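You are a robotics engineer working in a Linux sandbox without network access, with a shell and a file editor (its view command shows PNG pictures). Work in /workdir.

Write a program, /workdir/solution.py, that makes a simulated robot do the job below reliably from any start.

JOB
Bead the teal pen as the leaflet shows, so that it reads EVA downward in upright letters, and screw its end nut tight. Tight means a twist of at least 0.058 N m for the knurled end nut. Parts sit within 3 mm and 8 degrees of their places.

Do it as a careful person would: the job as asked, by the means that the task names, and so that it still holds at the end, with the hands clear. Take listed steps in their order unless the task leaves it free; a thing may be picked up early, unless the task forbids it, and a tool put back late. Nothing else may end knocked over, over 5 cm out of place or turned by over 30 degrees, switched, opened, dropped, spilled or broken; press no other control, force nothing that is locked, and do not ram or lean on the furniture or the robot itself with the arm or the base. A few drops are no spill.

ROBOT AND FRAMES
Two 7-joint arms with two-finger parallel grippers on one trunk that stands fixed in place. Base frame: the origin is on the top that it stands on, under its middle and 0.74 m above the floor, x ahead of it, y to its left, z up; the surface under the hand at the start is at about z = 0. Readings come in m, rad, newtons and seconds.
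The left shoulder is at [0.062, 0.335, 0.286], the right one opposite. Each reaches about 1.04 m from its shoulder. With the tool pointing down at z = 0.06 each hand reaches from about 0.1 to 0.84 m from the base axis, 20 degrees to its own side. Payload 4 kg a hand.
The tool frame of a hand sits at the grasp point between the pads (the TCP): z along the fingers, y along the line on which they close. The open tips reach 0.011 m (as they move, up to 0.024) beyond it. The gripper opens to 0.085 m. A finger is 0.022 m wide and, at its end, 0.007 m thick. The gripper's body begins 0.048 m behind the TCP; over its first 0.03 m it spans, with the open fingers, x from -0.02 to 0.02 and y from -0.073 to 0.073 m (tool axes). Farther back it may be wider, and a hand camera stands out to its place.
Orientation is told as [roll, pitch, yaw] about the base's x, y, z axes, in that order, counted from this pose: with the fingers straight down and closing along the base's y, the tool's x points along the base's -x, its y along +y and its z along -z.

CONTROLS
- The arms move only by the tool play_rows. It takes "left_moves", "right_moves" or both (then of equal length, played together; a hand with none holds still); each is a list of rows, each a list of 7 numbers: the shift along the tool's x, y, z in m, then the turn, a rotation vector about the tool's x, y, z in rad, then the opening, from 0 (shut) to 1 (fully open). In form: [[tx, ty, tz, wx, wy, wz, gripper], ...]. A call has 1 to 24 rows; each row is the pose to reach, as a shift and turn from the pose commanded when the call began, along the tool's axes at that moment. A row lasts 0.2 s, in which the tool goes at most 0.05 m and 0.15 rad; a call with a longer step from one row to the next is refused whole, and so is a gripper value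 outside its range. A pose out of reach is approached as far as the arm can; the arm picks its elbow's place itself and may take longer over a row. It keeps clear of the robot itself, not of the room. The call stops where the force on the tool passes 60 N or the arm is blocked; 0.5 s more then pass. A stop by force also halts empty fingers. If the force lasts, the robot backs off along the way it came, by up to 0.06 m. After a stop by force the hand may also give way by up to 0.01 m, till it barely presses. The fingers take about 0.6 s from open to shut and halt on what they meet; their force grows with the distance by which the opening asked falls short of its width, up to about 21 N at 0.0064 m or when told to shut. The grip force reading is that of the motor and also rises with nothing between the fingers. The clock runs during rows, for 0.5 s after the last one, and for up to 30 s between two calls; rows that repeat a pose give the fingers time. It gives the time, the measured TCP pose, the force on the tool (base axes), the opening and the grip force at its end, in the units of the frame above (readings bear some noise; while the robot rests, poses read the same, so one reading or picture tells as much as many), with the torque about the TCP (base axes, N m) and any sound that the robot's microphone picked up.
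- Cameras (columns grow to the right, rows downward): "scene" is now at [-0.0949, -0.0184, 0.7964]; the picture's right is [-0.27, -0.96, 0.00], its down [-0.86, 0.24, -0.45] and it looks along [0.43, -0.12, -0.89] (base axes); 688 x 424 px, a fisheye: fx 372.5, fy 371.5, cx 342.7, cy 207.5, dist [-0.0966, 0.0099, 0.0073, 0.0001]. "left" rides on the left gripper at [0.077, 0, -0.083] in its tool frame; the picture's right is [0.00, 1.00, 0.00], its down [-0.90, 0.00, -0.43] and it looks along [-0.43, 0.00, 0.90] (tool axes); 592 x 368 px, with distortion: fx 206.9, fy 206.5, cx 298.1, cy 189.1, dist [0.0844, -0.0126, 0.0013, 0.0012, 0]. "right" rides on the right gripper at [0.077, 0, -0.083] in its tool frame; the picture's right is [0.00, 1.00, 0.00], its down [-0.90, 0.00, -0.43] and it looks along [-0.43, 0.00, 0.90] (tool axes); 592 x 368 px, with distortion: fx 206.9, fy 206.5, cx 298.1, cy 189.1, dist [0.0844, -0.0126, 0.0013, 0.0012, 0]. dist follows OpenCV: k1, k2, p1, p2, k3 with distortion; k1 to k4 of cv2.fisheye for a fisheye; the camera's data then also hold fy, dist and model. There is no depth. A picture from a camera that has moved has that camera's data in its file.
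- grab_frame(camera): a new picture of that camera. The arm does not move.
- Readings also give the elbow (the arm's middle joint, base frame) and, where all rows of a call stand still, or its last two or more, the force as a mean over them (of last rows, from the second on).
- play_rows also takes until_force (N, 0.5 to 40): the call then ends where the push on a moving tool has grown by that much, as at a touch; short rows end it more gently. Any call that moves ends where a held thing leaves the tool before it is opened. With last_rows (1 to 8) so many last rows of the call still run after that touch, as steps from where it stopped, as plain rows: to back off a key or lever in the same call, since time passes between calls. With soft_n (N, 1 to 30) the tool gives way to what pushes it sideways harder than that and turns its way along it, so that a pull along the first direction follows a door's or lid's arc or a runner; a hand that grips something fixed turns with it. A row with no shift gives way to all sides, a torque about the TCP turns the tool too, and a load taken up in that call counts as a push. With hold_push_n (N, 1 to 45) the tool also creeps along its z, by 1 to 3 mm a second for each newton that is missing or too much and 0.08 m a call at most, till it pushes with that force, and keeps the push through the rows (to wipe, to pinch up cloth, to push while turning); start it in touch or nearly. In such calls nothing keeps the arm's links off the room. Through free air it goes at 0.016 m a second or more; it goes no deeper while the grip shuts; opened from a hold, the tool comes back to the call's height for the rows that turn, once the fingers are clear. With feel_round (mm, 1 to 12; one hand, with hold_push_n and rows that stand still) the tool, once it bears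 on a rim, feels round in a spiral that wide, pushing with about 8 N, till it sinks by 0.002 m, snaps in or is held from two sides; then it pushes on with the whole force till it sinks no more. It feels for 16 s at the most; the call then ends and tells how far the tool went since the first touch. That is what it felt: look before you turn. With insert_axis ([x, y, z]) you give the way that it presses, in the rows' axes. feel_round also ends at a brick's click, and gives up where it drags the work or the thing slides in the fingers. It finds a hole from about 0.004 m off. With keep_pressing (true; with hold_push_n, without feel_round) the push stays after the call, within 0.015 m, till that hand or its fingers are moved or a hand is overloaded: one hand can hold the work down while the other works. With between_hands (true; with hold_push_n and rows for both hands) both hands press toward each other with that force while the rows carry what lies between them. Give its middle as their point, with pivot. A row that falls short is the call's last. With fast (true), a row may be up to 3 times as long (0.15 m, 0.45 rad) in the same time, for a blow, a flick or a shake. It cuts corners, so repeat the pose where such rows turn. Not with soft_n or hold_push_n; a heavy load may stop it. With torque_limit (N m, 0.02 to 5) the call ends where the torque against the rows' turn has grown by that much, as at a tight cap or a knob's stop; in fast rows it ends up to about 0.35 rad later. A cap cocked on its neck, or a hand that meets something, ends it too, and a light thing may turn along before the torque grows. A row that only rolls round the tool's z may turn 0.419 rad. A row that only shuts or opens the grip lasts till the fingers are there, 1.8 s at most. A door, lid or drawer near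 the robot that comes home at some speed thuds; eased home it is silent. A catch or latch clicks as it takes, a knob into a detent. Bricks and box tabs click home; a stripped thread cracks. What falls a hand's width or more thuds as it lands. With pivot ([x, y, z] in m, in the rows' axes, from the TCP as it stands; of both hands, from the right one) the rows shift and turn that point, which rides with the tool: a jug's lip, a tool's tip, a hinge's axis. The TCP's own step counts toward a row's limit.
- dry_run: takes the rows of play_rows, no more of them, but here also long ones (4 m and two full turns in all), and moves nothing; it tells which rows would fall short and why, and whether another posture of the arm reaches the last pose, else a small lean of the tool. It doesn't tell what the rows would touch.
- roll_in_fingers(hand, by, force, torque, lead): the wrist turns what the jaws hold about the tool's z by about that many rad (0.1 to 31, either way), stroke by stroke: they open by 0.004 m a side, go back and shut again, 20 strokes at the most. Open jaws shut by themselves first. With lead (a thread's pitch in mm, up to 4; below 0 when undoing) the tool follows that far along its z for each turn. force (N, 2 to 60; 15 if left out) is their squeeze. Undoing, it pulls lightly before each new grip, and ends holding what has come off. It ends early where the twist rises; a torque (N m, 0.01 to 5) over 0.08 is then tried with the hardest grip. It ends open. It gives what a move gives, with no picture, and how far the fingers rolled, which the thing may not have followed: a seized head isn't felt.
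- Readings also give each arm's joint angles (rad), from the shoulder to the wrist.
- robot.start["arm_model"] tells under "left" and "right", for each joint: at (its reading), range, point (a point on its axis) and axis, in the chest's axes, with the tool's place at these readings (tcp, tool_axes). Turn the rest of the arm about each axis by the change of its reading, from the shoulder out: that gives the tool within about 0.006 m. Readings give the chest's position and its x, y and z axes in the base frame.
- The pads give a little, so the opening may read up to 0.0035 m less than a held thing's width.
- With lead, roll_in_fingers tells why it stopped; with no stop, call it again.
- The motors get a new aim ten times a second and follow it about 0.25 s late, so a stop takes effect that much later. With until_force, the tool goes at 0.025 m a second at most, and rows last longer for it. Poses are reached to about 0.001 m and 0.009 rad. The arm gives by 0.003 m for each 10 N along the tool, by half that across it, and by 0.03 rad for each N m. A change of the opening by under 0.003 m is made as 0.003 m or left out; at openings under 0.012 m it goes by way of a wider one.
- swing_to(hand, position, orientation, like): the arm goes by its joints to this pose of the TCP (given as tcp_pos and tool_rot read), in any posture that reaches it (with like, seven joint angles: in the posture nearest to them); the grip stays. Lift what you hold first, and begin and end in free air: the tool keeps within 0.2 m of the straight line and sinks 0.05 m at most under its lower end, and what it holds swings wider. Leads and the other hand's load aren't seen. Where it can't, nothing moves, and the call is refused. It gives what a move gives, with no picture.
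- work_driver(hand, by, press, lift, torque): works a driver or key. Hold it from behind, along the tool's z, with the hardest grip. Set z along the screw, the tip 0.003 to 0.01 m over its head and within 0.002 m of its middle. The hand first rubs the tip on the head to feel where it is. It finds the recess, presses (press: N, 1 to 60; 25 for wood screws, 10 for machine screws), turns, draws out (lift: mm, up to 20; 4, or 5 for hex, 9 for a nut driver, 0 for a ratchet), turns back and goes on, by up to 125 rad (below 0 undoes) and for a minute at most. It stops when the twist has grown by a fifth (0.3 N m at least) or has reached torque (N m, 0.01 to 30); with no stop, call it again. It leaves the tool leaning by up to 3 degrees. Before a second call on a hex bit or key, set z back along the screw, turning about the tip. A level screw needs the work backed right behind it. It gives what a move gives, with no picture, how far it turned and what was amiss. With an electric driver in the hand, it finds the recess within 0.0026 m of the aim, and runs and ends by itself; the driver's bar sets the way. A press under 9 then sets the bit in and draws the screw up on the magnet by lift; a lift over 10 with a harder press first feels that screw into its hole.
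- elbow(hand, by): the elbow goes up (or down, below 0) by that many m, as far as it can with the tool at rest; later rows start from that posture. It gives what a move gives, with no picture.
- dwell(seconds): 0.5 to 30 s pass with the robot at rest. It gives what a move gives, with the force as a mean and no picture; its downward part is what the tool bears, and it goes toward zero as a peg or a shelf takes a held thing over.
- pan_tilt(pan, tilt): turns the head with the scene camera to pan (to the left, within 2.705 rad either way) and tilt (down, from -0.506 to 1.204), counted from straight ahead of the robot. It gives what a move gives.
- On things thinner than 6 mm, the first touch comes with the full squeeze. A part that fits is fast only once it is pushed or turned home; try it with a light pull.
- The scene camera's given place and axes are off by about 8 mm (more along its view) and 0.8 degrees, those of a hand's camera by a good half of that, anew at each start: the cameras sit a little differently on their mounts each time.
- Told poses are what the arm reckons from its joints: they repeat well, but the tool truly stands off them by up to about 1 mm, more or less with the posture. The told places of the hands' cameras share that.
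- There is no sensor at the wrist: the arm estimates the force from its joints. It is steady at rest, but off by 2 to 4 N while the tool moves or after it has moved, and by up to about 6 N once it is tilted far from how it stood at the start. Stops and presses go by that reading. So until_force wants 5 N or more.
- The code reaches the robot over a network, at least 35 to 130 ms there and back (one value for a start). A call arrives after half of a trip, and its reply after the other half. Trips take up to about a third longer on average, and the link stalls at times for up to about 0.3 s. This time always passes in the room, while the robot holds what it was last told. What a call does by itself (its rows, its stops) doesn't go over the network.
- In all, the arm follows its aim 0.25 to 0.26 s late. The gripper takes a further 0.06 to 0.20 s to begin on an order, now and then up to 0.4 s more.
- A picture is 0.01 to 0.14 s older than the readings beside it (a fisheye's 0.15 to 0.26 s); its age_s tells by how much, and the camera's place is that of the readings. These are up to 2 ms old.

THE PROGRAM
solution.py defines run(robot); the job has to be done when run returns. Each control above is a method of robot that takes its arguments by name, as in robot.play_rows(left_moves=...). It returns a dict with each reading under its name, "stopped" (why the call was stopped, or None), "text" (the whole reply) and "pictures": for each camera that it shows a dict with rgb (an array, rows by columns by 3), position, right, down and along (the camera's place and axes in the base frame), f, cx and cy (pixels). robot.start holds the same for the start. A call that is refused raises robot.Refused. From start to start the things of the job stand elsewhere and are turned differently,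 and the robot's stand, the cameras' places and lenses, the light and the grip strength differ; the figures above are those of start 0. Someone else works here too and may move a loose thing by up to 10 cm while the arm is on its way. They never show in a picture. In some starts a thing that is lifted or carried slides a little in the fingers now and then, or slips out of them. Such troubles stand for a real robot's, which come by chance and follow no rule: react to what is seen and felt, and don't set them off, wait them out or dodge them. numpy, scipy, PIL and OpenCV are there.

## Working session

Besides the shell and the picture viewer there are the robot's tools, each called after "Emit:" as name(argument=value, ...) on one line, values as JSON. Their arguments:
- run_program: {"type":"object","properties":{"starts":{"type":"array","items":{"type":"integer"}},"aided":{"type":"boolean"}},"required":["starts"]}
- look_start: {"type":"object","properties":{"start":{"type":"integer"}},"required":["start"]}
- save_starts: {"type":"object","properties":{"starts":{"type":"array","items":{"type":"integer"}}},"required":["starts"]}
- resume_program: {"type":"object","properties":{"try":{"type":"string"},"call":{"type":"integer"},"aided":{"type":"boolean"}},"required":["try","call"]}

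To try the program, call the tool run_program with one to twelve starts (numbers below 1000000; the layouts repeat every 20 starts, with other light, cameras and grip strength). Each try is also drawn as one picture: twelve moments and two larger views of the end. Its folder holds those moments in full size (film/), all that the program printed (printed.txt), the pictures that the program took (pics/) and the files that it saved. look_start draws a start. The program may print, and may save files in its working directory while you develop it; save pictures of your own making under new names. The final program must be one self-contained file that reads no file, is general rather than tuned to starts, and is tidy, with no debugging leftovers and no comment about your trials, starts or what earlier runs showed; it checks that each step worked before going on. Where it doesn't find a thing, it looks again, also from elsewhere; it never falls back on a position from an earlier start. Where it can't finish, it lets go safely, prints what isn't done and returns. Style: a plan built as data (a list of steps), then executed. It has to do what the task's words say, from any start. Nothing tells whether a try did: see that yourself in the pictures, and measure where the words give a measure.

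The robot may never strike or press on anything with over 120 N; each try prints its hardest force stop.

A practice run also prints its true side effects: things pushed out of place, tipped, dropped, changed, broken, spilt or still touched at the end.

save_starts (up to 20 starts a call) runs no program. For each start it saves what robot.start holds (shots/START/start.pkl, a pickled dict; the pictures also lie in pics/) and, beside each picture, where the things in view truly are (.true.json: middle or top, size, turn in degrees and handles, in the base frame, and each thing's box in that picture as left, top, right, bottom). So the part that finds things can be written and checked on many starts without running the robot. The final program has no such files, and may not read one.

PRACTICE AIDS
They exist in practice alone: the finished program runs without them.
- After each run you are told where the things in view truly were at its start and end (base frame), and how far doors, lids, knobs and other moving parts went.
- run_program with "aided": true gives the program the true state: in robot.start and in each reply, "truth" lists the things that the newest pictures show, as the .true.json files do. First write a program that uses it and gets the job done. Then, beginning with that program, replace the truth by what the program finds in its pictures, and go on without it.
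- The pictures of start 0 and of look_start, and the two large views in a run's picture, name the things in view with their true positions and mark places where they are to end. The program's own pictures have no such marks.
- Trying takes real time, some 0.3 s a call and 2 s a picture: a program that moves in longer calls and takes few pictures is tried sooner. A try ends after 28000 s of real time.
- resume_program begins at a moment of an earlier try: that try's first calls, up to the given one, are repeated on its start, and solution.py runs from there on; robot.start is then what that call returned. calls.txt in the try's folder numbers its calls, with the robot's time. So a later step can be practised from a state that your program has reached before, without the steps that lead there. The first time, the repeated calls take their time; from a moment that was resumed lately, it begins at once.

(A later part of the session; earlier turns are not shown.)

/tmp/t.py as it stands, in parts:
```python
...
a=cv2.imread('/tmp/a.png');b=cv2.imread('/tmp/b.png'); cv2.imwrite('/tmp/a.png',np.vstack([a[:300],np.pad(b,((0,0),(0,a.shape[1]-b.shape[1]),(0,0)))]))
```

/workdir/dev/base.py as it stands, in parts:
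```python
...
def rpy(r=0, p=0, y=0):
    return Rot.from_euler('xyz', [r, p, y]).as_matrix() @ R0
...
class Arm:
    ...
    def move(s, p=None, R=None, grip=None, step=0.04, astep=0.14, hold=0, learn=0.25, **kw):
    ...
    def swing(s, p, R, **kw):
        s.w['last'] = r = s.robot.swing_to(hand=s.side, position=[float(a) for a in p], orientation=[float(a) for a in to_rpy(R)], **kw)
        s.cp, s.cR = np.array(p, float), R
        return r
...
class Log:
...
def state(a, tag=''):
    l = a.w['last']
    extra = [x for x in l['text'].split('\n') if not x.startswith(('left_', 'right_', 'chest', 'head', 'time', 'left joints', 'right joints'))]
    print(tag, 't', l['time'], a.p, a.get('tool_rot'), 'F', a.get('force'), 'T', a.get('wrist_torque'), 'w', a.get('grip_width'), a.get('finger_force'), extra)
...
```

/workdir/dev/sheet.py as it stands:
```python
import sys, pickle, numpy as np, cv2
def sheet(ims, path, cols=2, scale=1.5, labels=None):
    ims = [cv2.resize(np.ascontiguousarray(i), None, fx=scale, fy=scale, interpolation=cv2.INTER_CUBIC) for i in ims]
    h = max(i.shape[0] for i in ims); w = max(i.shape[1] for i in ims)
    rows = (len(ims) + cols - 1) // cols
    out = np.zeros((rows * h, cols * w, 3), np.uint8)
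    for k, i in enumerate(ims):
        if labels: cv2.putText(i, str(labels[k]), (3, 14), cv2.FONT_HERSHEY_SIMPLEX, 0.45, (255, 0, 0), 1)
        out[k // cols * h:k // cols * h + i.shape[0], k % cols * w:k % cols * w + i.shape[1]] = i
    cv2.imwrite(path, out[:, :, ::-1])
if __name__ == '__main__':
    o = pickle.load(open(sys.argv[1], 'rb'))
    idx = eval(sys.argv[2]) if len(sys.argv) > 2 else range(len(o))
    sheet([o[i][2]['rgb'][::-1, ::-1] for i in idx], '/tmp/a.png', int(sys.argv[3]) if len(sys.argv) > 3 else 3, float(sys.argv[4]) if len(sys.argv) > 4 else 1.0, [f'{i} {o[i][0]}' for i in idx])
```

```bash
cd /workdir; cat /tmp/t.py; python3 - <<'E'
import pickle, json, numpy as np, sys
sys.path.insert(0,'dev')
from sheet import sheet
for s in range(20):
    T={}
    for c in ('scene','left','right'):
        for t in json.load(open(f'shots/{s}/pics/000_{c}.true.json'))['things']: T[t['name'].split()[0]]=t
    p=np.array(T['teal']['centre'][:2])
    st=pickle.load(open(f'shots/{s}/start.pkl','rb'))
    print(s,p,' '.join(f"{k[:2]}({(T[k]['centre'][0]-p[0])*1e3:4.0f},{(T[k]['centre'][1]-p[1])*1e3:4.0f})" for k in ('yellow','pink','white','purple','knurled','green','blue') if k in T), np.round(st['right_tcp_pos'],2), np.round(st['left_tcp_pos'],2), np.round(st['right_tool_rot'],1))
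o=pickle.load(open('runs/007_start3/e.pkl','rb'))
print([(i,x[0]) for i,x in enumerate(o)])
sheet([x[2]['rgb'] for x in o[:6]],'/tmp/a.png',2,1.3)
E
```

```text
import sys,pickle,time; sys.path.insert(0,'dev')
from vis import *
from base import rpy
from sheet import sheet
np.set_printoptions(suppress=True,linewidth=160)
m=pickle.load(open('/tmp/m3.pkl','rb'))
o=pickle.load(open('runs/007_start3/e.pkl','rb'))[5:19]+pickle.load(open('runs/009_start3/e.pkl','rb'))[2:]
names=iter(['yellow','pink','white','purple','knurled']); KIND={'purple':'bead','knurled':'nut'}
name=next(names); rods=[]; ims=[]
for n,c,p,d in o:
    if c!='right': continue
    v=View(p,m); tp,tR=tool_of(v)
    T={t['name'].split()[0]:t for t in d['truth']}
    sh=SHAPES[KIND.get(name,'cube')]
    if n in('pre','at','shut') and name in T:
        c0=np.r_[T[name]['centre'][:2],BOARD_Z+sh['half']]
        c,a,s=fit_part(v,sh,c0,0.004)
        off=tR.T@(c-tp)
        print(n,name,'err',np.round((c-c0)*1e3,2),round((np.degrees(a)-T[name]['yaw']+45)%90-45,1),round(s,2),'in tool',np.round(off*1e3,2),'tcp diff',np.round((tp-d['right_tcp_pos'])*1e3,2))
    if n=='rod':
        c,a,s=fit_part(v,sh,tp+tR@off,0.003,yaw=0.0)
        print(n,name,round(s,2),'in tool',np.round(tR.T@(c-tp)*1e3,2),'tcp diff',np.round((tp-d['right_tcp_pos'])*1e3,2))
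        rods.append(v)
        if len(rods)==3:
            if name!='knurled':
                xy,s,S=fit_rod(rods[:2],[0.315,0.03],np.array([0.315,0.031,0.035]),0.02 if name!='purple' else 0.009)
                print('   ROD',xy,s,T['teal']['centre'],[(t['centre']) for t in T.values() if t['centre'][2]>0.1 and t['centre'][2]<0.16 and t['name']!='leaflet'])
            else:
                for v in rods:
                    print(fit_part(v,SHAPES['bead'],[0.315,0.03,0.157],0.004))
                xy=[0.315,0.03]
            for v in rods:
                y,z=np.meshgrid(np.arange(-8,8,0.1),np.arange(8,-22,-0.1))
                tip=np.r_[xy,ROD_TOP]; side=np.cross(tip-v.place,[0,0,1]); side/=np.linalg.norm(side)
                im=np.nan_to_num(v.sample(tip+y[...,None]*side/1e3+z[...,None]*np.array([0,0,1e-3]))).astype(np.uint8)
                im[::8,65]=im[::8,95]=im[80,::8]=(0,255,255); ims.append(im)
            rods=[]; name=next(names,None)
sheet(ims,'/tmp/a.png',12,1)
# block
o=pickle.load(open('runs/007_start3/e.pkl','rb'))
ims=[]
for n,c,p,d in o[:5]:
    v=View(p,m); x,y=np.meshgrid(np.arange(-40,40,0.25),np.arange(-40,40,0.25),indexing='ij')
    im=np.nan_to_num(v.sample(np.stack([0.3153-x/1e3,0.031-y/1e3,0*x+0.054],-1))).astype(np.uint8); im[::20,::20]=(0,255,255); ims.append(im)
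sheet(ims,'/tmp/b.png',5,1)
a=cv2.imread('/tmp/a.png');b=cv2.imread('/tmp/b.png'); cv2.imwrite('/tmp/a.png',np.vstack([a[:300],np.pad(b,((0,0),(0,a.shape[1]-b.shape[1]),(0,0)))]))
0 [ 0.315 -0.07 ] ye( 101,  -7) pi(  85,  32) wh(  80,  88) gr(  40, 130) bl(  50,-210) [ 0.41 -0.2   0.34] [0.45 0.08 0.36] [ 0. -0. -0.]
1 [ 0.315 -0.07 ] ye(  72, 175) pi(  44, -66) wh( -30,  56) pu( -59, 180) kn(-102, 112) gr(  40, 130) bl(  50,-210) [ 0.42 -0.19  0.38] [0.33 0.17 0.38] [0. 0. 0.]
2 [0.365 0.08 ] ye(  47, -24) pi( -44,   1) wh(  81,-207) pu( -74, 133) kn(-135,-118) gr(  40, 130) bl(  50,-210) [ 0.36 -0.12  0.39] [0.48 0.25 0.33] [ 0. -0.  0.]
3 [0.315 0.03 ] ye( -37, 153) pi(  92,   4) wh( 105,-101) pu( -71,  91) kn(-108, -69) gr(  40, 130) bl(  50,-210) [ 0.44 -0.13  0.3 ] [0.38 0.27 0.38] [0. 0. 0.]
4 [ 0.365 -0.02 ] ye(  69,-141) pi(  92, -62) wh(   3, -83) pu( -98, 208) kn(-102,  84) gr(  40, 130) bl(  50,-210) [ 0.41 -0.21  0.38] [0.42 0.2  0.31] [ 0. -0.  0.]
5 [ 0.365 -0.07 ] ye(  49,  -5) pi(  51, 196) wh( 111,-103) pu( -64,  34) kn(-115, 213) gr(  40, 130) bl(  50,-210) [ 0.41 -0.21  0.38] [0.36 0.1  0.41] [ 0. -0.  0.]
6 [ 0.315 -0.07 ] ye(  76,-130) pi(  67, 181) wh(  19, -43) gr(  40, 130) bl(  50,-210) [ 0.51 -0.35  0.31] [0.45 0.08 0.31] [ 0. -0.  0.]
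7 [ 0.365 -0.07 ] ye( 100, -73) pi( -10, 151) wh(  41,-114) pu(-123, 197) kn( -76,-180) gr(  40, 130) bl(  50,-210) [ 0.35 -0.3   0.38] [0.46 0.05 0.39] [0. 0. 0.]
8 [0.315 0.03 ] ye(  -6, 165) pi( -23,  95) wh(  68,  21) pu( -95, 156) kn(-141, 183) gr(  40, 130) bl(  50,-210) [0.37 0.04 0.31] [0.37 0.45 0.36] [ 0. -0.  0.]
9 [ 0.365 -0.02 ] ye(   9,-203) pi(  22,  62) wh( 109, -22) pu( -80, 145) kn(-133, -44) gr(  40, 130) bl(  50,-210) [ 0.42 -0.18  0.33] [0.37 0.09 0.38] [ 0. -0.  0.]
10 [0.315 0.03 ] ye(  90,-170) pi(  99,  17) wh( -29,-223) pu( -82,  52) kn( -81, 201) gr(  40, 130) bl(  50,-210) [ 0.36 -0.12  0.41] [0.42 0.18 0.32] [0. 0. 0.]
11 [0.365 0.03 ] ye(  91, -67) pi( -27,-101) wh(  95,  57) pu( -59,  62) kn(-122,-172) gr(  40, 130) bl(  50,-210) [ 0.42 -0.19  0.34] [0.43 0.15 0.35] [0. 0. 0.]
12 [0.365 0.03 ] ye(  64,  28) pi(  31,  98) wh(  -1,  56) pu( -99,  77) kn( -72,-283) gr(  40, 130) bl(  50,-210) [ 0.36 -0.11  0.36] [0.4  0.23 0.37] [0. 0. 0.]
13 [ 0.365 -0.07 ] ye(  80,-106) pi( -20, -45) wh( -20,  66) pu( -70, 149) kn( -84, 202) gr(  40, 130) bl(  50,-210) [ 0.42 -0.18  0.35] [0.35 0.15 0.39] [ 0.  0. -0.]
14 [ 0.365 -0.02 ] ye(  19, -60) pi( -16, 155) wh(  54,  72) pu(-123,-139) kn( -63, -63) gr(  40, 130) bl(  50,-210) [ 0.32 -0.19  0.39] [0.36 0.12 0.38] [ 0. -0.  0.]
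15 [0.365 0.08 ] ye(  -7,  57) pi( -22, -81) wh(  73,  75) pu( -70, 138) kn( -77,-225) gr(  40, 130) bl(  50,-210) [ 0.37 -0.04  0.39] [0.44 0.32 0.32] [0. 0. 0.]
16 [ 0.315 -0.02 ] ye(  79, 143) pi(  76, 177) wh(  43, -38) gr(  40, 130) bl(  50,-210) [ 0.42 -0.19  0.39] [0.42 0.18 0.37] [0. 0. 0.]
17 [0.365 0.08 ] ye( 108, -39) pi(  -5, 215) wh( 100,  38) pu( -51,  41) kn(-100,-161) gr(  40, 130) bl(  50,-210) [ 0.38 -0.02  0.33] [0.45 0.31 0.34] [0. 0. 0.]
18 [ 0.365 -0.12 ] ye(  -6,-109) pi(   9, 184) wh(  32,-117) pu(-133,-131) kn(-110,  48) gr(  40, 130) bl(  50,-210) [ 0.4  -0.49  0.3 ] [ 0.54 -0.01  0.31] [ 0. -0.  0.]
19 [0.365 0.08 ] ye(  88,-207) pi( -16,-123) wh(  91,  -6) pu( -86, -74) kn(-138, -78) gr(  40, 130) bl(  50,-210) [ 0.4  -0.22  0.36] [0.43 0.16 0.35] [ 0. -0.  0.]
[(0, 'survey'), (1, 'survey'), (2, 'survey'), (3, 'survey'), (4, 'survey'), (5, 'pre'), (6, 'at'), (7, 'shut'), (8, 'rod'), (9, 'rod'), (10, 'rod'), (11, 'up'), (12, 'pre'), (13, 'at'), (14, 'shut'), (15, 'rod'), (16, 'rod'), (17, 'rod'), (18, 'up'), (19, 'pre'), (20, 'at'), (21, 'shut'), (22, 'rod'), (23, 'rod'), (24, 'rod')]
```

View /tmp/a.png

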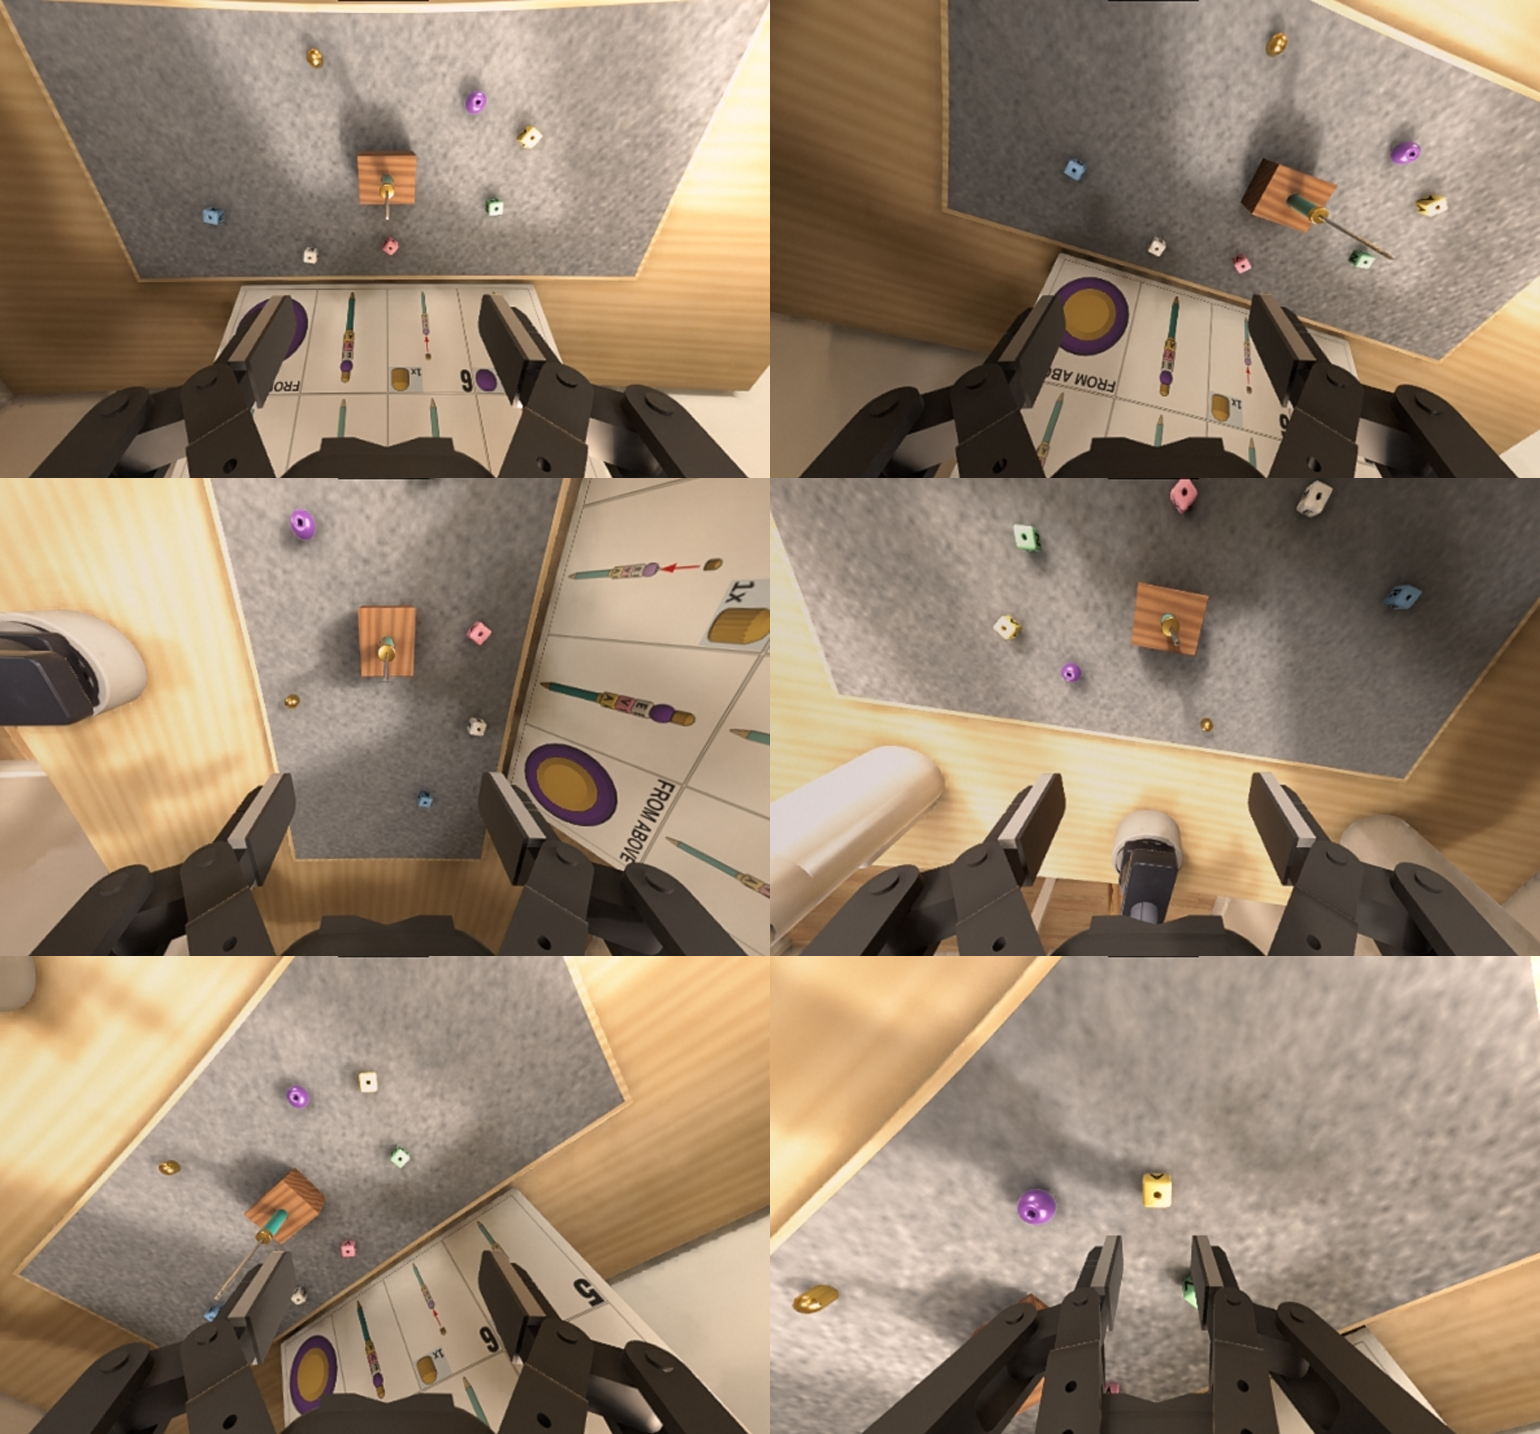

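```bash
cd /workdir; cat > dev/e8.py <<'E'
def run(robot):
    W = {'last': robot.start}
    L, A = Arm(robot, 'left', W), Arm(robot, 'right', W)
    snap = Log(robot, W)
    L.swing([0.3, 0.55, 0.35], rpy())
    A.move([0.36, -0.02, 0.28], rpy(), step=0.05)
    r = snap('survey')
    px, py = [t['centre'][:2] for t in r['truth'] if 'teal' in t['name']][0]
    for dx, dy, yaw in ((0.02, 0.1, 0), (0, -0.1, -90), (-0.02, 0, -179), (0.02, -0.1, -5)):
        A.move([px + dx, py + dy, 0.23], rpy(0, 0, np.radians(yaw)), step=0.08, astep=0.4, fast=True, hold=2)
        snap('survey'); state(A)
E
cat dev/base.py dev/e8.py > solution.py
```

```text
(no output)
```

Emit:
run_program(starts=[20,21,22,24,25,26,27,28,29,30,31,32], aided=true)

```text
start 20: the program ran to its end; ended at 28 s after 11 calls; force stops 0; side effects: none; picture: runs/012_start20/film.png
truly, at the start (base frame, m): yellow letter cube middle [0.416, -0.077, 0.02], turned -18.0 degrees; pink letter cube middle [0.4, -0.038, 0.02], turned -103.0 degrees; white letter cube middle [0.395, 0.018, 0.02], turned -103.0 degrees; purple focal bead middle [0.19, -0.165, 0.021], turned -72.0 degrees; green letter cube middle [0.355, 0.06, 0.02], turned -82.0 degrees; leaflet middle [0.582, -0.064, 0.133], turned -91.0 degrees; blue letter cube middle [0.365, -0.28, 0.02], turned -104.0 degrees; teal pen middle [0.315, -0.07, 0.094], turned -90.0 degrees; grey project board middle [0.315, -0.07, 0.027], turned -90.0 degrees
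truly, at the end (base frame, m): yellow letter cube middle [0.416, -0.077, 0.02], turned -18.0 degrees; pink letter cube middle [0.4, -0.038, 0.02], turned -103.0 degrees; white letter cube middle [0.395, 0.018, 0.02], turned -103.0 degrees; purple focal bead middle [0.19, -0.165, 0.021], turned -72.0 degrees; knurled end nut middle [0.204, 0.049, 0.02], turned -2.0 degrees; teal pen middle [0.315, -0.07, 0.094], turned -90.0 degrees; blue letter cube middle [0.365, -0.28, 0.02], turned -104.0 degrees; grey project board middle [0.315, -0.07, 0.027], turned -90.0 degrees; leaflet middle [0.582, -0.064, 0.133], turned -91.0 degrees; green letter cube middle [0.355, 0.06, 0.02], turned -82.0 degrees
 t 18.6 [0.3351 0.0291 0.2302] [ 0.    -0.002  0.   ] F [-2.2  0.2 -1.4] T [-0.07 -0.44  0.07] w 0.0851 0.0 []
 t 20.7 [ 0.3149 -0.171   0.2301] [ 0.     0.    -1.571] F [-1.3 -0.2 -2.2] T [ 0.1  -0.12  0.15] w 0.0851 0.0 []
 t 23.5 [ 0.2951 -0.0704  0.2301] [-2.000e-03 -5.000e-03 -3.121e+00] F [-2.1 -1.5 -0.9] T [ 0.22 -0.45 -0.03] w 0.0851 0.0 []
 t 28.0 [ 0.3338 -0.1696  0.2303] [-0.002  0.002 -0.087] F [-0.4  0.3 -0.4] T [-0.03 -0.13  0.15] w 0.0851 0.1 []

start 21: the program ran to its end; ended at 27 s after 11 calls; force stops 0; side effects: none; picture: runs/012_start21/film.png
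truly, at the start (base frame, m): yellow letter cube middle [0.387, 0.105, 0.02], turned -149.0 degrees; pink letter cube middle [0.359, -0.136, 0.02], turned 61.0 degrees; white letter cube middle [0.285, -0.014, 0.02], turned -94.0 degrees; purple focal bead middle [0.256, 0.11, 0.021], turned 69.0 degrees; knurled end nut middle [0.213, 0.042, 0.02], turned -91.0 degrees; teal pen middle [0.315, -0.07, 0.094], turned -90.0 degrees; leaflet middle [0.583, -0.06, 0.133], turned -92.0 degrees; blue letter cube middle [0.365, -0.28, 0.02], turned -104.0 degrees; grey project board middle [0.315, -0.07, 0.027], turned -90.0 degrees; green letter cube middle [0.355, 0.06, 0.02], turned -82.0 degrees
truly, at the end (base frame, m): yellow letter cube middle [0.387, 0.105, 0.02], turned -149.0 degrees; pink letter cube middle [0.359, -0.136, 0.02], turned 61.0 degrees; white letter cube middle [0.285, -0.014, 0.02], turned -94.0 degrees; purple focal bead middle [0.256, 0.11, 0.021], turned 69.0 degrees; knurled end nut middle [0.213, 0.042, 0.02], turned -91.0 degrees; teal pen middle [0.315, -0.07, 0.094], turned -90.0 degrees; blue letter cube middle [0.365, -0.28, 0.02], turned -104.0 degrees; grey project board middle [0.315, -0.07, 0.027], turned -90.0 degrees; leaflet middle [0.583, -0.06, 0.133], turned -92.0 degrees; green letter cube middle [0.355, 0.06, 0.02], turned -82.0 degrees
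 t 18.1 [0.3353 0.0306 0.23  ] [-0.002 -0.003 -0.005] F [-0.6  0.1  0. ] T [ 0.01 -0.1  -0.09] w 0.0853 0.0 []
 t 20.1 [ 0.3149 -0.1703  0.2304] [ 0.002  0.002 -1.571] F [-1.3  0.2 -1.3] T [-0.01 -0.14 -0.03] w 0.0853 0.0 []
 t 22.9 [ 0.2952 -0.0693  0.2301] [ 0.000e+00 -3.000e-03 -3.124e+00] F [-0.5  0.4 -0.5] T [ 0.03 -0.06 -0.05] w 0.0853 0.1 []
 t 26.8 [ 0.3357 -0.1702  0.2302] [ 0.002  0.    -0.085] F [-0.7  0.7 -0.1] T [-0.16 -0.24  0.02] w 0.0853 0.1 []

start 22: the program ran to its end; ended at 26 s after 11 calls; force stops 0; side effects: none; picture: runs/012_start22/film.png
truly, at the start (base frame, m): yellow letter cube middle [0.412, 0.056, 0.02], turned 175.0 degrees; pink letter cube middle [0.321, 0.081, 0.02], turned 123.0 degrees; white letter cube middle [0.446, -0.127, 0.02], turned -96.0 degrees; purple focal bead middle [0.291, 0.213, 0.021], turned 58.0 degrees; blue letter cube middle [0.415, -0.13, 0.02], turned -104.0 degrees; green letter cube middle [0.405, 0.21, 0.02], turned -82.0 degrees; leaflet middle [0.633, 0.098, 0.133], turned -90.0 degrees; teal pen middle [0.365, 0.08, 0.094], turned -90.0 degrees; grey project board middle [0.365, 0.08, 0.027], turned -90.0 degrees
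truly, at the end (base frame, m): yellow letter cube middle [0.412, 0.056, 0.02], turned 175.0 degrees; pink letter cube middle [0.321, 0.081, 0.02], turned 123.0 degrees; white letter cube middle [0.446, -0.127, 0.02], turned -96.0 degrees; purple focal bead middle [0.291, 0.213, 0.021], turned 58.0 degrees; knurled end nut middle [0.23, -0.038, 0.02], turned -41.0 degrees; teal pen middle [0.365, 0.08, 0.094], turned -90.0 degrees; blue letter cube middle [0.415, -0.13, 0.02], turned -104.0 degrees; grey project board middle [0.365, 0.08, 0.027], turned -90.0 degrees; leaflet middle [0.633, 0.098, 0.133], turned -90.0 degrees; green letter cube middle [0.405, 0.21, 0.02], turned -82.0 degrees
 t 17.8 [0.3849 0.1803 0.2295] [-0.002  0.     0.002] F [ 0.7 -1.1  1.6] T [ 0.17 -0.08 -0.02] w 0.0853 0.1 []
 t 20.1 [ 0.3649 -0.0205  0.2299] [ 0.002  0.003 -1.569] F [-0.6 -1.2 -0.1] T [ 0.12 -0.12 -0.06] w 0.0853 0.0 []
 t 22.3 [0.3447 0.0801 0.2303] [ 0.004 -0.004 -3.124] F [ 0.3 -1.9  1.9] T [ 0.34 -0.17 -0.01] w 0.0853 0.1 []
 t 25.6 [ 0.3849 -0.0203  0.2296] [ 0.    -0.002 -0.089] F [ 1.6 -1.4  1.3] T [ 0.21  0.13 -0.02] w 0.0853 0.1 []

start 24: the program ran to its end; ended at 26 s after 11 calls; force stops 0; side effects: none; picture: runs/012_start24/film.png
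truly, at the start (base frame, m): yellow letter cube middle [0.434, -0.161, 0.02], turned 138.0 degrees; pink letter cube middle [0.457, -0.082, 0.02], turned -81.0 degrees; white letter cube middle [0.368, -0.103, 0.02], turned -148.0 degrees; purple focal bead middle [0.267, 0.188, 0.021], turned -121.0 degrees; knurled end nut middle [0.263, 0.064, 0.02], turned 73.0 degrees; green letter cube middle [0.405, 0.11, 0.02], turned -82.0 degrees; teal pen middle [0.365, -0.02, 0.094], turned -90.0 degrees; leaflet middle [0.623, -0.02, 0.133], turned -90.0 degrees; grey project board middle [0.365, -0.02, 0.027], turned -90.0 degrees; blue letter cube middle [0.415, -0.23, 0.02], turned -104.0 degrees
truly, at the end (base frame, m): yellow letter cube middle [0.434, -0.161, 0.02], turned 138.0 degrees; pink letter cube middle [0.457, -0.082, 0.02], turned -81.0 degrees; white letter cube middle [0.368, -0.103, 0.02], turned -148.0 degrees; purple focal bead middle [0.267, 0.188, 0.021], turned -121.0 degrees; knurled end nut middle [0.263, 0.064, 0.02], turned 73.0 degrees; teal pen middle [0.365, -0.02, 0.094], turned -90.0 degrees; blue letter cube middle [0.415, -0.23, 0.02], turned -104.0 degrees; grey project board middle [0.365, -0.02, 0.027], turned -90.0 degrees; leaflet middle [0.623, -0.02, 0.133], turned -90.0 degrees; green letter cube middle [0.405, 0.11, 0.02], turned -82.0 degrees
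 t 17.4 [0.3849 0.08   0.2302] [0.    0.002 0.002] F [0.7 1.2 1.1] T [-0.11 -0.02 -0.08] w 0.0853 0.0 []
 t 19.6 [ 0.3642 -0.121   0.2298] [ 0.002  0.003 -1.574] F [1.1 0.2 0.3] T [ 0.04  0.3  -0.09] w 0.0853 0.0 []
 t 22.0 [ 0.3446 -0.0202  0.2302] [ 2.000e-03  3.000e-03 -3.124e+00] F [0.8 0.3 0.9] T [-0.17  0.18 -0.02] w 0.0853 0.0 []
 t 25.4 [ 0.3852 -0.1205  0.2301] [-0.002 -0.002 -0.089] F [0.2 1.4 1.1] T [-0.31  0.19  0.03] w 0.0853 0.0 []

start 25: the program ran to its end; ended at 25 s after 11 calls; force stops 0; side effects: none; picture: runs/012_start25/film.png
truly, at the start (base frame, m): yellow letter cube middle [0.414, -0.075, 0.02], turned -20.0 degrees; pink letter cube middle [0.416, 0.126, 0.02], turned -28.0 degrees; white letter cube middle [0.476, -0.173, 0.02], turned -113.0 degrees; purple focal bead middle [0.301, -0.036, 0.021], turned -129.0 degrees; knurled end nut middle [0.25, 0.143, 0.02], turned -52.0 degrees; teal pen middle [0.365, -0.07, 0.094], turned -90.0 degrees; green letter cube middle [0.405, 0.06, 0.02], turned -82.0 degrees; blue letter cube middle [0.415, -0.28, 0.02], turned -104.0 degrees; leaflet middle [0.624, -0.017, 0.133], turned -90.0 degrees; grey project board middle [0.365, -0.07, 0.027], turned -90.0 degrees
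truly, at the end (base frame, m): yellow letter cube middle [0.414, -0.075, 0.02], turned -20.0 degrees; pink letter cube middle [0.416, 0.126, 0.02], turned -28.0 degrees; white letter cube middle [0.476, -0.173, 0.02], turned -113.0 degrees; purple focal bead middle [0.301, -0.036, 0.021], turned -129.0 degrees; knurled end nut middle [0.25, 0.143, 0.02], turned -52.0 degrees; teal pen middle [0.365, -0.07, 0.094], turned -90.0 degrees; blue letter cube middle [0.415, -0.28, 0.02], turned -104.0 degrees; grey project board middle [0.365, -0.07, 0.027], turned -90.0 degrees; green letter cube middle [0.405, 0.06, 0.02], turned -82.0 degrees; leaflet middle [0.624, -0.017, 0.133], turned -90.0 degrees
 t 17.4 [0.3848 0.0297 0.2297] [ 0.002 -0.002  0.   ] F [-0.4 -0.3 -0.2] T [ 0.03 -0.17 -0.1 ] w 0.0851 0.1 []
 t 19.4 [ 0.3646 -0.1702  0.2306] [-0.003 -0.002 -1.573] F [-0.2  1.4  0.7] T [-0.16 -0.03 -0.07] w 0.0851 0.1 []
 t 21.9 [ 0.3455 -0.0701  0.23  ] [ 2.000e-03 -2.000e-03 -3.124e+00] F [-0.1  0.1 -1.7] T [ 0.1   0.07 -0.1 ] w 0.0851 0.1 []
 t 25.4 [ 0.3856 -0.1699  0.2301] [ 0.002  0.002 -0.089] F [0.2 0.5 0. ] T [ 0.03 -0.08  0.03] w 0.0851 0.0 []

start 26: the program ran to its end; ended at 26 s after 11 calls; force stops 0; side effects: none; picture: runs/012_start26/film.png
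truly, at the start (base frame, m): yellow letter cube middle [0.391, -0.2, 0.02], turned 180.0 degrees; pink letter cube middle [0.382, 0.111, 0.02], turned 98.0 degrees; white letter cube middle [0.334, -0.113, 0.02], turned -5.0 degrees; purple focal bead middle [0.24, -0.143, 0.021], turned 156.0 degrees; knurled end nut middle [0.208, 0.082, 0.02], turned -25.0 degrees; leaflet middle [0.573, -0.07, 0.133], turned -90.0 degrees; green letter cube middle [0.355, 0.06, 0.02], turned -82.0 degrees; teal pen middle [0.315, -0.07, 0.094], turned -90.0 degrees; grey project board middle [0.315, -0.07, 0.027], turned -90.0 degrees; blue letter cube middle [0.365, -0.28, 0.02], turned -104.0 degrees
truly, at the end (base frame, m): yellow letter cube middle [0.391, -0.2, 0.02], turned 180.0 degrees; pink letter cube middle [0.382, 0.111, 0.02], turned 98.0 degrees; white letter cube middle [0.334, -0.113, 0.02], turned -5.0 degrees; purple focal bead middle [0.24, -0.143, 0.021], turned 156.0 degrees; knurled end nut middle [0.208, 0.082, 0.02], turned -25.0 degrees; teal pen middle [0.315, -0.07, 0.094], turned -90.0 degrees; blue letter cube middle [0.365, -0.28, 0.02], turned -104.0 degrees; grey project board middle [0.315, -0.07, 0.027], turned -90.0 degrees; leaflet middle [0.573, -0.07, 0.133], turned -90.0 degrees; green letter cube middle [0.355, 0.06, 0.02], turned -82.0 degrees
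 t 17.6 [0.3348 0.0295 0.2304] [ 0.    -0.002  0.   ] F [ 0.2 -1.3  1. ] T [0.04 0.16 0.1 ] w 0.0852 0.1 []
 t 19.8 [ 0.3151 -0.1704  0.2303] [-0.004  0.005 -1.569] F [0.6 0.2 2.5] T [-0.1   0.16 -0.14] w 0.0852 0.0 []
 t 22.4 [ 0.2956 -0.0696  0.2299] [ 0.     0.    -3.126] F [-0.5 -1.2 -0.1] T [ 0.08 -0.13 -0.18] w 0.0852 0.2 []
 t 26.2 [ 0.3349 -0.1701  0.2297] [ 0.002  0.002 -0.089] F [ 0.2 -0.4  0.1] T [ 0.02  0.06 -0.12] w 0.0852 0.0 []

start 27: the program ran to its end; ended at 26 s after 11 calls; force stops 0; side effects: none; picture: runs/012_start27/film.png
truly, at the start (base frame, m): yellow letter cube middle [0.465, -0.143, 0.02], turned 70.0 degrees; pink letter cube middle [0.355, 0.081, 0.02], turned -164.0 degrees; white letter cube middle [0.406, -0.184, 0.02], turned -26.0 degrees; purple focal bead middle [0.242, 0.127, 0.021], turned 153.0 degrees; knurled end nut middle [0.289, -0.25, 0.02], turned 14.0 degrees; teal pen middle [0.365, -0.07, 0.094], turned -90.0 degrees; green letter cube middle [0.405, 0.06, 0.02], turned -82.0 degrees; blue letter cube middle [0.415, -0.28, 0.02], turned -104.0 degrees; grey project board middle [0.365, -0.07, 0.027], turned -90.0 degrees; leaflet middle [0.623, -0.07, 0.133], turned -90.0 degrees
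truly, at the end (base frame, m): yellow letter cube middle [0.465, -0.143, 0.02], turned 70.0 degrees; pink letter cube middle [0.355, 0.081, 0.02], turned -164.0 degrees; white letter cube middle [0.406, -0.184, 0.02], turned -26.0 degrees; purple focal bead middle [0.242, 0.127, 0.021], turned 153.0 degrees; knurled end nut middle [0.289, -0.25, 0.02], turned 14.0 degrees; teal pen middle [0.365, -0.07, 0.094], turned -90.0 degrees; blue letter cube middle [0.415, -0.28, 0.02], turned -104.0 degrees; grey project board middle [0.365, -0.07, 0.027], turned -90.0 degrees; leaflet middle [0.623, -0.07, 0.133], turned -90.0 degrees; green letter cube middle [0.405, 0.06, 0.02], turned -82.0 degrees
 t 17.5 [0.3845 0.03   0.2299] [0.    0.002 0.   ] F [0.  0.2 0.5] T [ 0.15 -0.04  0.02] w 0.0852 0.2 []
 t 19.6 [ 0.3647 -0.1699  0.2298] [ 0.     0.003 -1.569] F [-0.4  0.3  1.7] T [ 0.07 -0.23  0.05] w 0.0852 0.1 []
 t 22.1 [ 0.3449 -0.0703  0.2301] [-3.000e-03  0.000e+00 -3.126e+00] F [-0.2 -0.7  0.6] T [ 0.35 -0.1  -0.04] w 0.0852 0.1 []
 t 25.7 [ 0.3848 -0.17    0.2302] [-0.003  0.    -0.087] F [ 1.2 -0.1  1. ] T [0.21 0.22 0.05] w 0.0852 0.0 []

start 28: the program ran to its end; ended at 12 s after 11 calls; force stops 0; side effects: none; picture: runs/012_start28/film.png
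truly, at the start (base frame, m): yellow letter cube middle [0.309, 0.195, 0.02], turned 66.0 degrees; pink letter cube middle [0.292, 0.125, 0.02], turned 46.0 degrees; white letter cube middle [0.383, 0.051, 0.02], turned 57.0 degrees; purple focal bead middle [0.22, 0.186, 0.021], turned -30.0 degrees; teal pen middle [0.315, 0.03, 0.094], turned -90.0 degrees; leaflet middle [0.58, 0.017, 0.133], turned -91.0 degrees; grey project board middle [0.315, 0.03, 0.027], turned -90.0 degrees; green letter cube middle [0.355, 0.16, 0.02], turned -82.0 degrees; blue letter cube middle [0.365, -0.18, 0.02], turned -104.0 degrees; second window handle middle [0.728, 0.507, 0.637], turned to 0.0 degrees (shut 0.0, open 90.0)
truly, at the end (base frame, m): yellow letter cube middle [0.309, 0.195, 0.02], turned 66.0 degrees; pink letter cube middle [0.292, 0.125, 0.02], turned 46.0 degrees; white letter cube middle [0.383, 0.051, 0.02], turned 57.0 degrees; purple focal bead middle [0.22, 0.186, 0.021], turned -30.0 degrees; teal pen middle [0.315, 0.03, 0.094], turned -90.0 degrees; blue letter cube middle [0.365, -0.18, 0.02], turned -104.0 degrees; grey project board middle [0.315, 0.03, 0.027], turned -90.0 degrees; leaflet middle [0.58, 0.017, 0.133], turned -91.0 degrees; green letter cube middle [0.355, 0.16, 0.02], turned -82.0 degrees
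truly, parts that move: second window handle turns from 0 (shut) to 90 (open) degrees: 0 at the start, 0 to 0 on the way, 0 at the end
 t 4.2 [0.3348 0.1299 0.2301] [0. 0. 0.] F [-0.7 -2.4  0.7] T [ 0.4  -0.24 -0.04] w 0.0852 0.1 []
 t 6.5 [ 0.3151 -0.0697  0.2307] [ 0.     0.    -1.571] F [-1.3 -1.4 -1.1] T [ 0.27 -0.32 -0.03] w 0.0852 0.0 []
 t 8.7 [0.2948 0.0297 0.2298] [-2.000e-03  2.000e-03 -3.126e+00] F [-0.2 -2.   1.3] T [ 0.25 -0.25  0.08] w 0.0852 0.0 []
 t 12.1 [ 0.3356 -0.0705  0.2301] [ 0.002  0.    -0.087] F [ 0.9 -0.2 -0.2] T [ 0.04 -0.01 -0.08] w 0.0852 0.0 []

start 29: the program ran to its end; ended at 28 s after 11 calls; force stops 0; side effects: none; picture: runs/012_start29/film.png
truly, at the start (base frame, m): yellow letter cube middle [0.374, -0.223, 0.02], turned -134.0 degrees; pink letter cube middle [0.387, 0.042, 0.02], turned -77.0 degrees; white letter cube middle [0.474, -0.042, 0.02], turned -30.0 degrees; purple focal bead middle [0.285, 0.125, 0.021], turned -103.0 degrees; green letter cube middle [0.405, 0.11, 0.02], turned -82.0 degrees; teal pen middle [0.365, -0.02, 0.094], turned -90.0 degrees; leaflet middle [0.632, 0.067, 0.133], turned -90.0 degrees; blue letter cube middle [0.415, -0.23, 0.02], turned -104.0 degrees; grey project board middle [0.365, -0.02, 0.027], turned -90.0 degrees
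truly, at the end (base frame, m): yellow letter cube middle [0.374, -0.223, 0.02], turned -134.0 degrees; pink letter cube middle [0.387, 0.042, 0.02], turned -77.0 degrees; white letter cube middle [0.474, -0.042, 0.02], turned -30.0 degrees; purple focal bead middle [0.285, 0.125, 0.021], turned -103.0 degrees; knurled end nut middle [0.232, -0.064, 0.02], turned -83.0 degrees; teal pen middle [0.365, -0.02, 0.094], turned -90.0 degrees; blue letter cube middle [0.415, -0.23, 0.02], turned -104.0 degrees; grey project board middle [0.365, -0.02, 0.027], turned -90.0 degrees; green letter cube middle [0.405, 0.11, 0.02], turned -82.0 degrees; leaflet middle [0.632, 0.067, 0.133], turned -90.0 degrees
 t 19.3 [0.385  0.0801 0.2297] [ 0.    -0.002  0.   ] F [-0.6 -1.1  0.4] T [ 0.08 -0.11 -0.12] w 0.0852 0.0 []
 t 21.5 [ 0.3644 -0.1197  0.2305] [-0.002  0.004 -1.571] F [ 2.5  1.8 -0.4] T [-0.25  0.55 -0.09] w 0.0852 0.1 []
 t 24.1 [ 0.3448 -0.0198  0.2301] [ 2.000e-03 -2.000e-03 -3.126e+00] F [ 0.   0.2 -0.4] T [-0.22 -0.12 -0.05] w 0.0852 0.0 []
 t 27.6 [ 0.3852 -0.1201  0.23  ] [ 0.    -0.005 -0.085] F [ 0.5 -0.2  0. ] T [0.12 0.24 0.03] w 0.0852 0.1 []

start 30: the program ran to its end; ended at 26 s after 11 calls; force stops 0; side effects: none; picture: runs/012_start30/film.png
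truly, at the start (base frame, m): yellow letter cube middle [0.405, -0.14, 0.02], turned 170.0 degrees; pink letter cube middle [0.414, 0.047, 0.02], turned -52.0 degrees; white letter cube middle [0.286, -0.193, 0.02], turned -16.0 degrees; leaflet middle [0.579, 0.028, 0.133], turned -91.0 degrees; teal pen middle [0.315, 0.03, 0.094], turned -90.0 degrees; green letter cube middle [0.355, 0.16, 0.02], turned -82.0 degrees; blue letter cube middle [0.365, -0.18, 0.02], turned -104.0 degrees; grey project board middle [0.315, 0.03, 0.027], turned -90.0 degrees
truly, at the end (base frame, m): yellow letter cube middle [0.405, -0.14, 0.02], turned 170.0 degrees; pink letter cube middle [0.414, 0.047, 0.02], turned -52.0 degrees; white letter cube middle [0.286, -0.193, 0.02], turned -16.0 degrees; purple focal bead middle [0.233, 0.082, 0.021], turned -36.0 degrees; knurled end nut middle [0.234, 0.231, 0.02], turned -14.0 degrees; teal pen middle [0.315, 0.03, 0.094], turned -90.0 degrees; blue letter cube middle [0.365, -0.18, 0.02], turned -104.0 degrees; grey project board middle [0.315, 0.03, 0.027], turned -90.0 degrees; leaflet middle [0.579, 0.028, 0.133], turned -91.0 degrees; green letter cube middle [0.355, 0.16, 0.02], turned -82.0 degrees
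 t 17.8 [0.3344 0.1298 0.23  ] [-0.002  0.003  0.   ] F [0.5 0.1 0.6] T [ 0.06 -0.07  0.05] w 0.0851 0.2 []
 t 20.0 [ 0.315  -0.07    0.2302] [ 0.002  0.002 -1.569] F [-2.1  1.8 -0.1] T [-0.09 -0.31  0.05] w 0.0851 0.0 []
 t 22.3 [0.295  0.0302 0.23  ] [ 0.     0.004 -3.122] F [-0.6  2.   0.8] T [-0.18 -0.07  0.06] w 0.0851 0.1 []
 t 25.7 [ 0.3354 -0.0705  0.2295] [ 0.002  0.003 -0.087] F [-0.7  0.6  0.8] T [ 0.01 -0.12  0.03] w 0.0851 0.0 []

start 31: the program ran to its end; ended at 26 s after 11 calls; force stops 0; side effects: none; picture: runs/012_start31/film.png
truly, at the start (base frame, m): yellow letter cube middle [0.456, -0.037, 0.02], turned 106.0 degrees; pink letter cube middle [0.338, -0.071, 0.02], turned -157.0 degrees; white letter cube middle [0.46, 0.087, 0.02], turned 51.0 degrees; purple focal bead middle [0.306, 0.092, 0.021], turned 70.0 degrees; knurled end nut middle [0.243, -0.142, 0.02], turned -127.0 degrees; blue letter cube middle [0.415, -0.18, 0.02], turned -104.0 degrees; green letter cube middle [0.405, 0.16, 0.02], turned -82.0 degrees; teal pen middle [0.365, 0.03, 0.094], turned -90.0 degrees; leaflet middle [0.626, 0.042, 0.133], turned -91.0 degrees; grey project board middle [0.365, 0.03, 0.027], turned -90.0 degrees
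truly, at the end (base frame, m): yellow letter cube middle [0.456, -0.037, 0.02], turned 106.0 degrees; pink letter cube middle [0.338, -0.071, 0.02], turned -157.0 degrees; white letter cube middle [0.46, 0.087, 0.02], turned 51.0 degrees; purple focal bead middle [0.306, 0.092, 0.021], turned 70.0 degrees; knurled end nut middle [0.243, -0.142, 0.02], turned -127.0 degrees; teal pen middle [0.365, 0.03, 0.094], turned -90.0 degrees; blue letter cube middle [0.415, -0.18, 0.02], turned -104.0 degrees; grey project board middle [0.365, 0.03, 0.027], turned -90.0 degrees; leaflet middle [0.626, 0.042, 0.133], turned -91.0 degrees; green letter cube middle [0.405, 0.16, 0.02], turned -82.0 degrees
 t 18.1 [0.3848 0.1294 0.2296] [0. 0. 0.] F [ 1.2 -2.9 -0.9] T [ 0.44  0.31 -0.27] w 0.0852 0.0 []
 t 20.3 [ 0.3649 -0.0704  0.2301] [ 0.     0.005 -1.573] F [ 0.8 -0.4  2.2] T [-0.15  0.09 -0.33] w 0.0852 0.1 []
 t 22.6 [0.3445 0.0305 0.2302] [-2.000e-03  2.000e-03 -3.124e+00] F [ 0.3 -1.7  0.2] T [ 0.14  0.32 -0.37] w 0.0852 0.0 []
 t 25.9 [ 0.3857 -0.0702  0.2303] [-0.002  0.002 -0.087] F [ 2.2 -1.3  0.2] T [ 0.11  0.29 -0.43] w 0.0852 0.0 []

start 32: the program ran to its end; ended at 28 s after 11 calls; force stops 0; side effects: none; picture: runs/012_start32/film.png
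truly, at the start (base frame, m): yellow letter cube middle [0.429, 0.058, 0.02], turned 84.0 degrees; pink letter cube middle [0.396, 0.128, 0.02], turned 68.0 degrees; white letter cube middle [0.364, 0.086, 0.02], turned -13.0 degrees; purple focal bead middle [0.266, 0.107, 0.021], turned 84.0 degrees; knurled end nut middle [0.293, -0.253, 0.02], turned 86.0 degrees; green letter cube middle [0.405, 0.16, 0.02], turned -82.0 degrees; blue letter cube middle [0.415, -0.18, 0.02], turned -104.0 degrees; leaflet middle [0.629, 0.049, 0.133], turned -92.0 degrees; teal pen middle [0.365, 0.03, 0.094], turned -90.0 degrees; grey project board middle [0.365, 0.03, 0.027], turned -90.0 degrees
truly, at the end (base frame, m): yellow letter cube middle [0.429, 0.058, 0.02], turned 84.0 degrees; pink letter cube middle [0.396, 0.128, 0.02], turned 68.0 degrees; white letter cube middle [0.364, 0.086, 0.02], turned -13.0 degrees; purple focal bead middle [0.266, 0.107, 0.021], turned 84.0 degrees; knurled end nut middle [0.293, -0.253, 0.02], turned 86.0 degrees; teal pen middle [0.365, 0.03, 0.094], turned -90.0 degrees; blue letter cube middle [0.415, -0.18, 0.02], turned -104.0 degrees; grey project board middle [0.365, 0.03, 0.027], turned -90.0 degrees; leaflet middle [0.629, 0.049, 0.133], turned -92.0 degrees; green letter cube middle [0.405, 0.16, 0.02], turned -82.0 degrees
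 t 19.2 [0.3855 0.1287 0.2297] [ 0.    -0.003  0.   ] F [-0.3 -0.4 -0.2] T [0.11 0.21 0.01] w 0.0851 0.2 []
 t 22.3 [ 0.365  -0.0694  0.2305] [ 0.002  0.002 -1.565] F [ 0.7  0.4 -0.4] T [-0.08  0.08  0.05] w 0.0851 0.0 []
 t 24.7 [0.3453 0.0306 0.2297] [ 0.     0.    -3.122] F [ 1.6 -0.8  0.3] T [0.13 0.16 0.15] w 0.0851 0.1 []
 t 28.1 [ 0.3851 -0.0697  0.2304] [-0.002  0.002 -0.087] F [ 0.5  0.4 -0.5] T [-0.02  0.04  0.13] w 0.0851 0.0 []
```

```bash
cd /workdir; python3 - <<'E'
import pickle, json, numpy as np, sys, glob
sys.path.insert(0,'dev')
from sheet import sheet
ims=[];lab=[]
for f in sorted(glob.glob('runs/012_*/e.pkl')):
    o=pickle.load(open(f,'rb'))
    ims.append(o[0][2]['rgb'][:260]); lab.append(f[9:16])
sheet(ims,'/tmp/a.png',3,1.0,lab)
E
```

```text
(no output)
```

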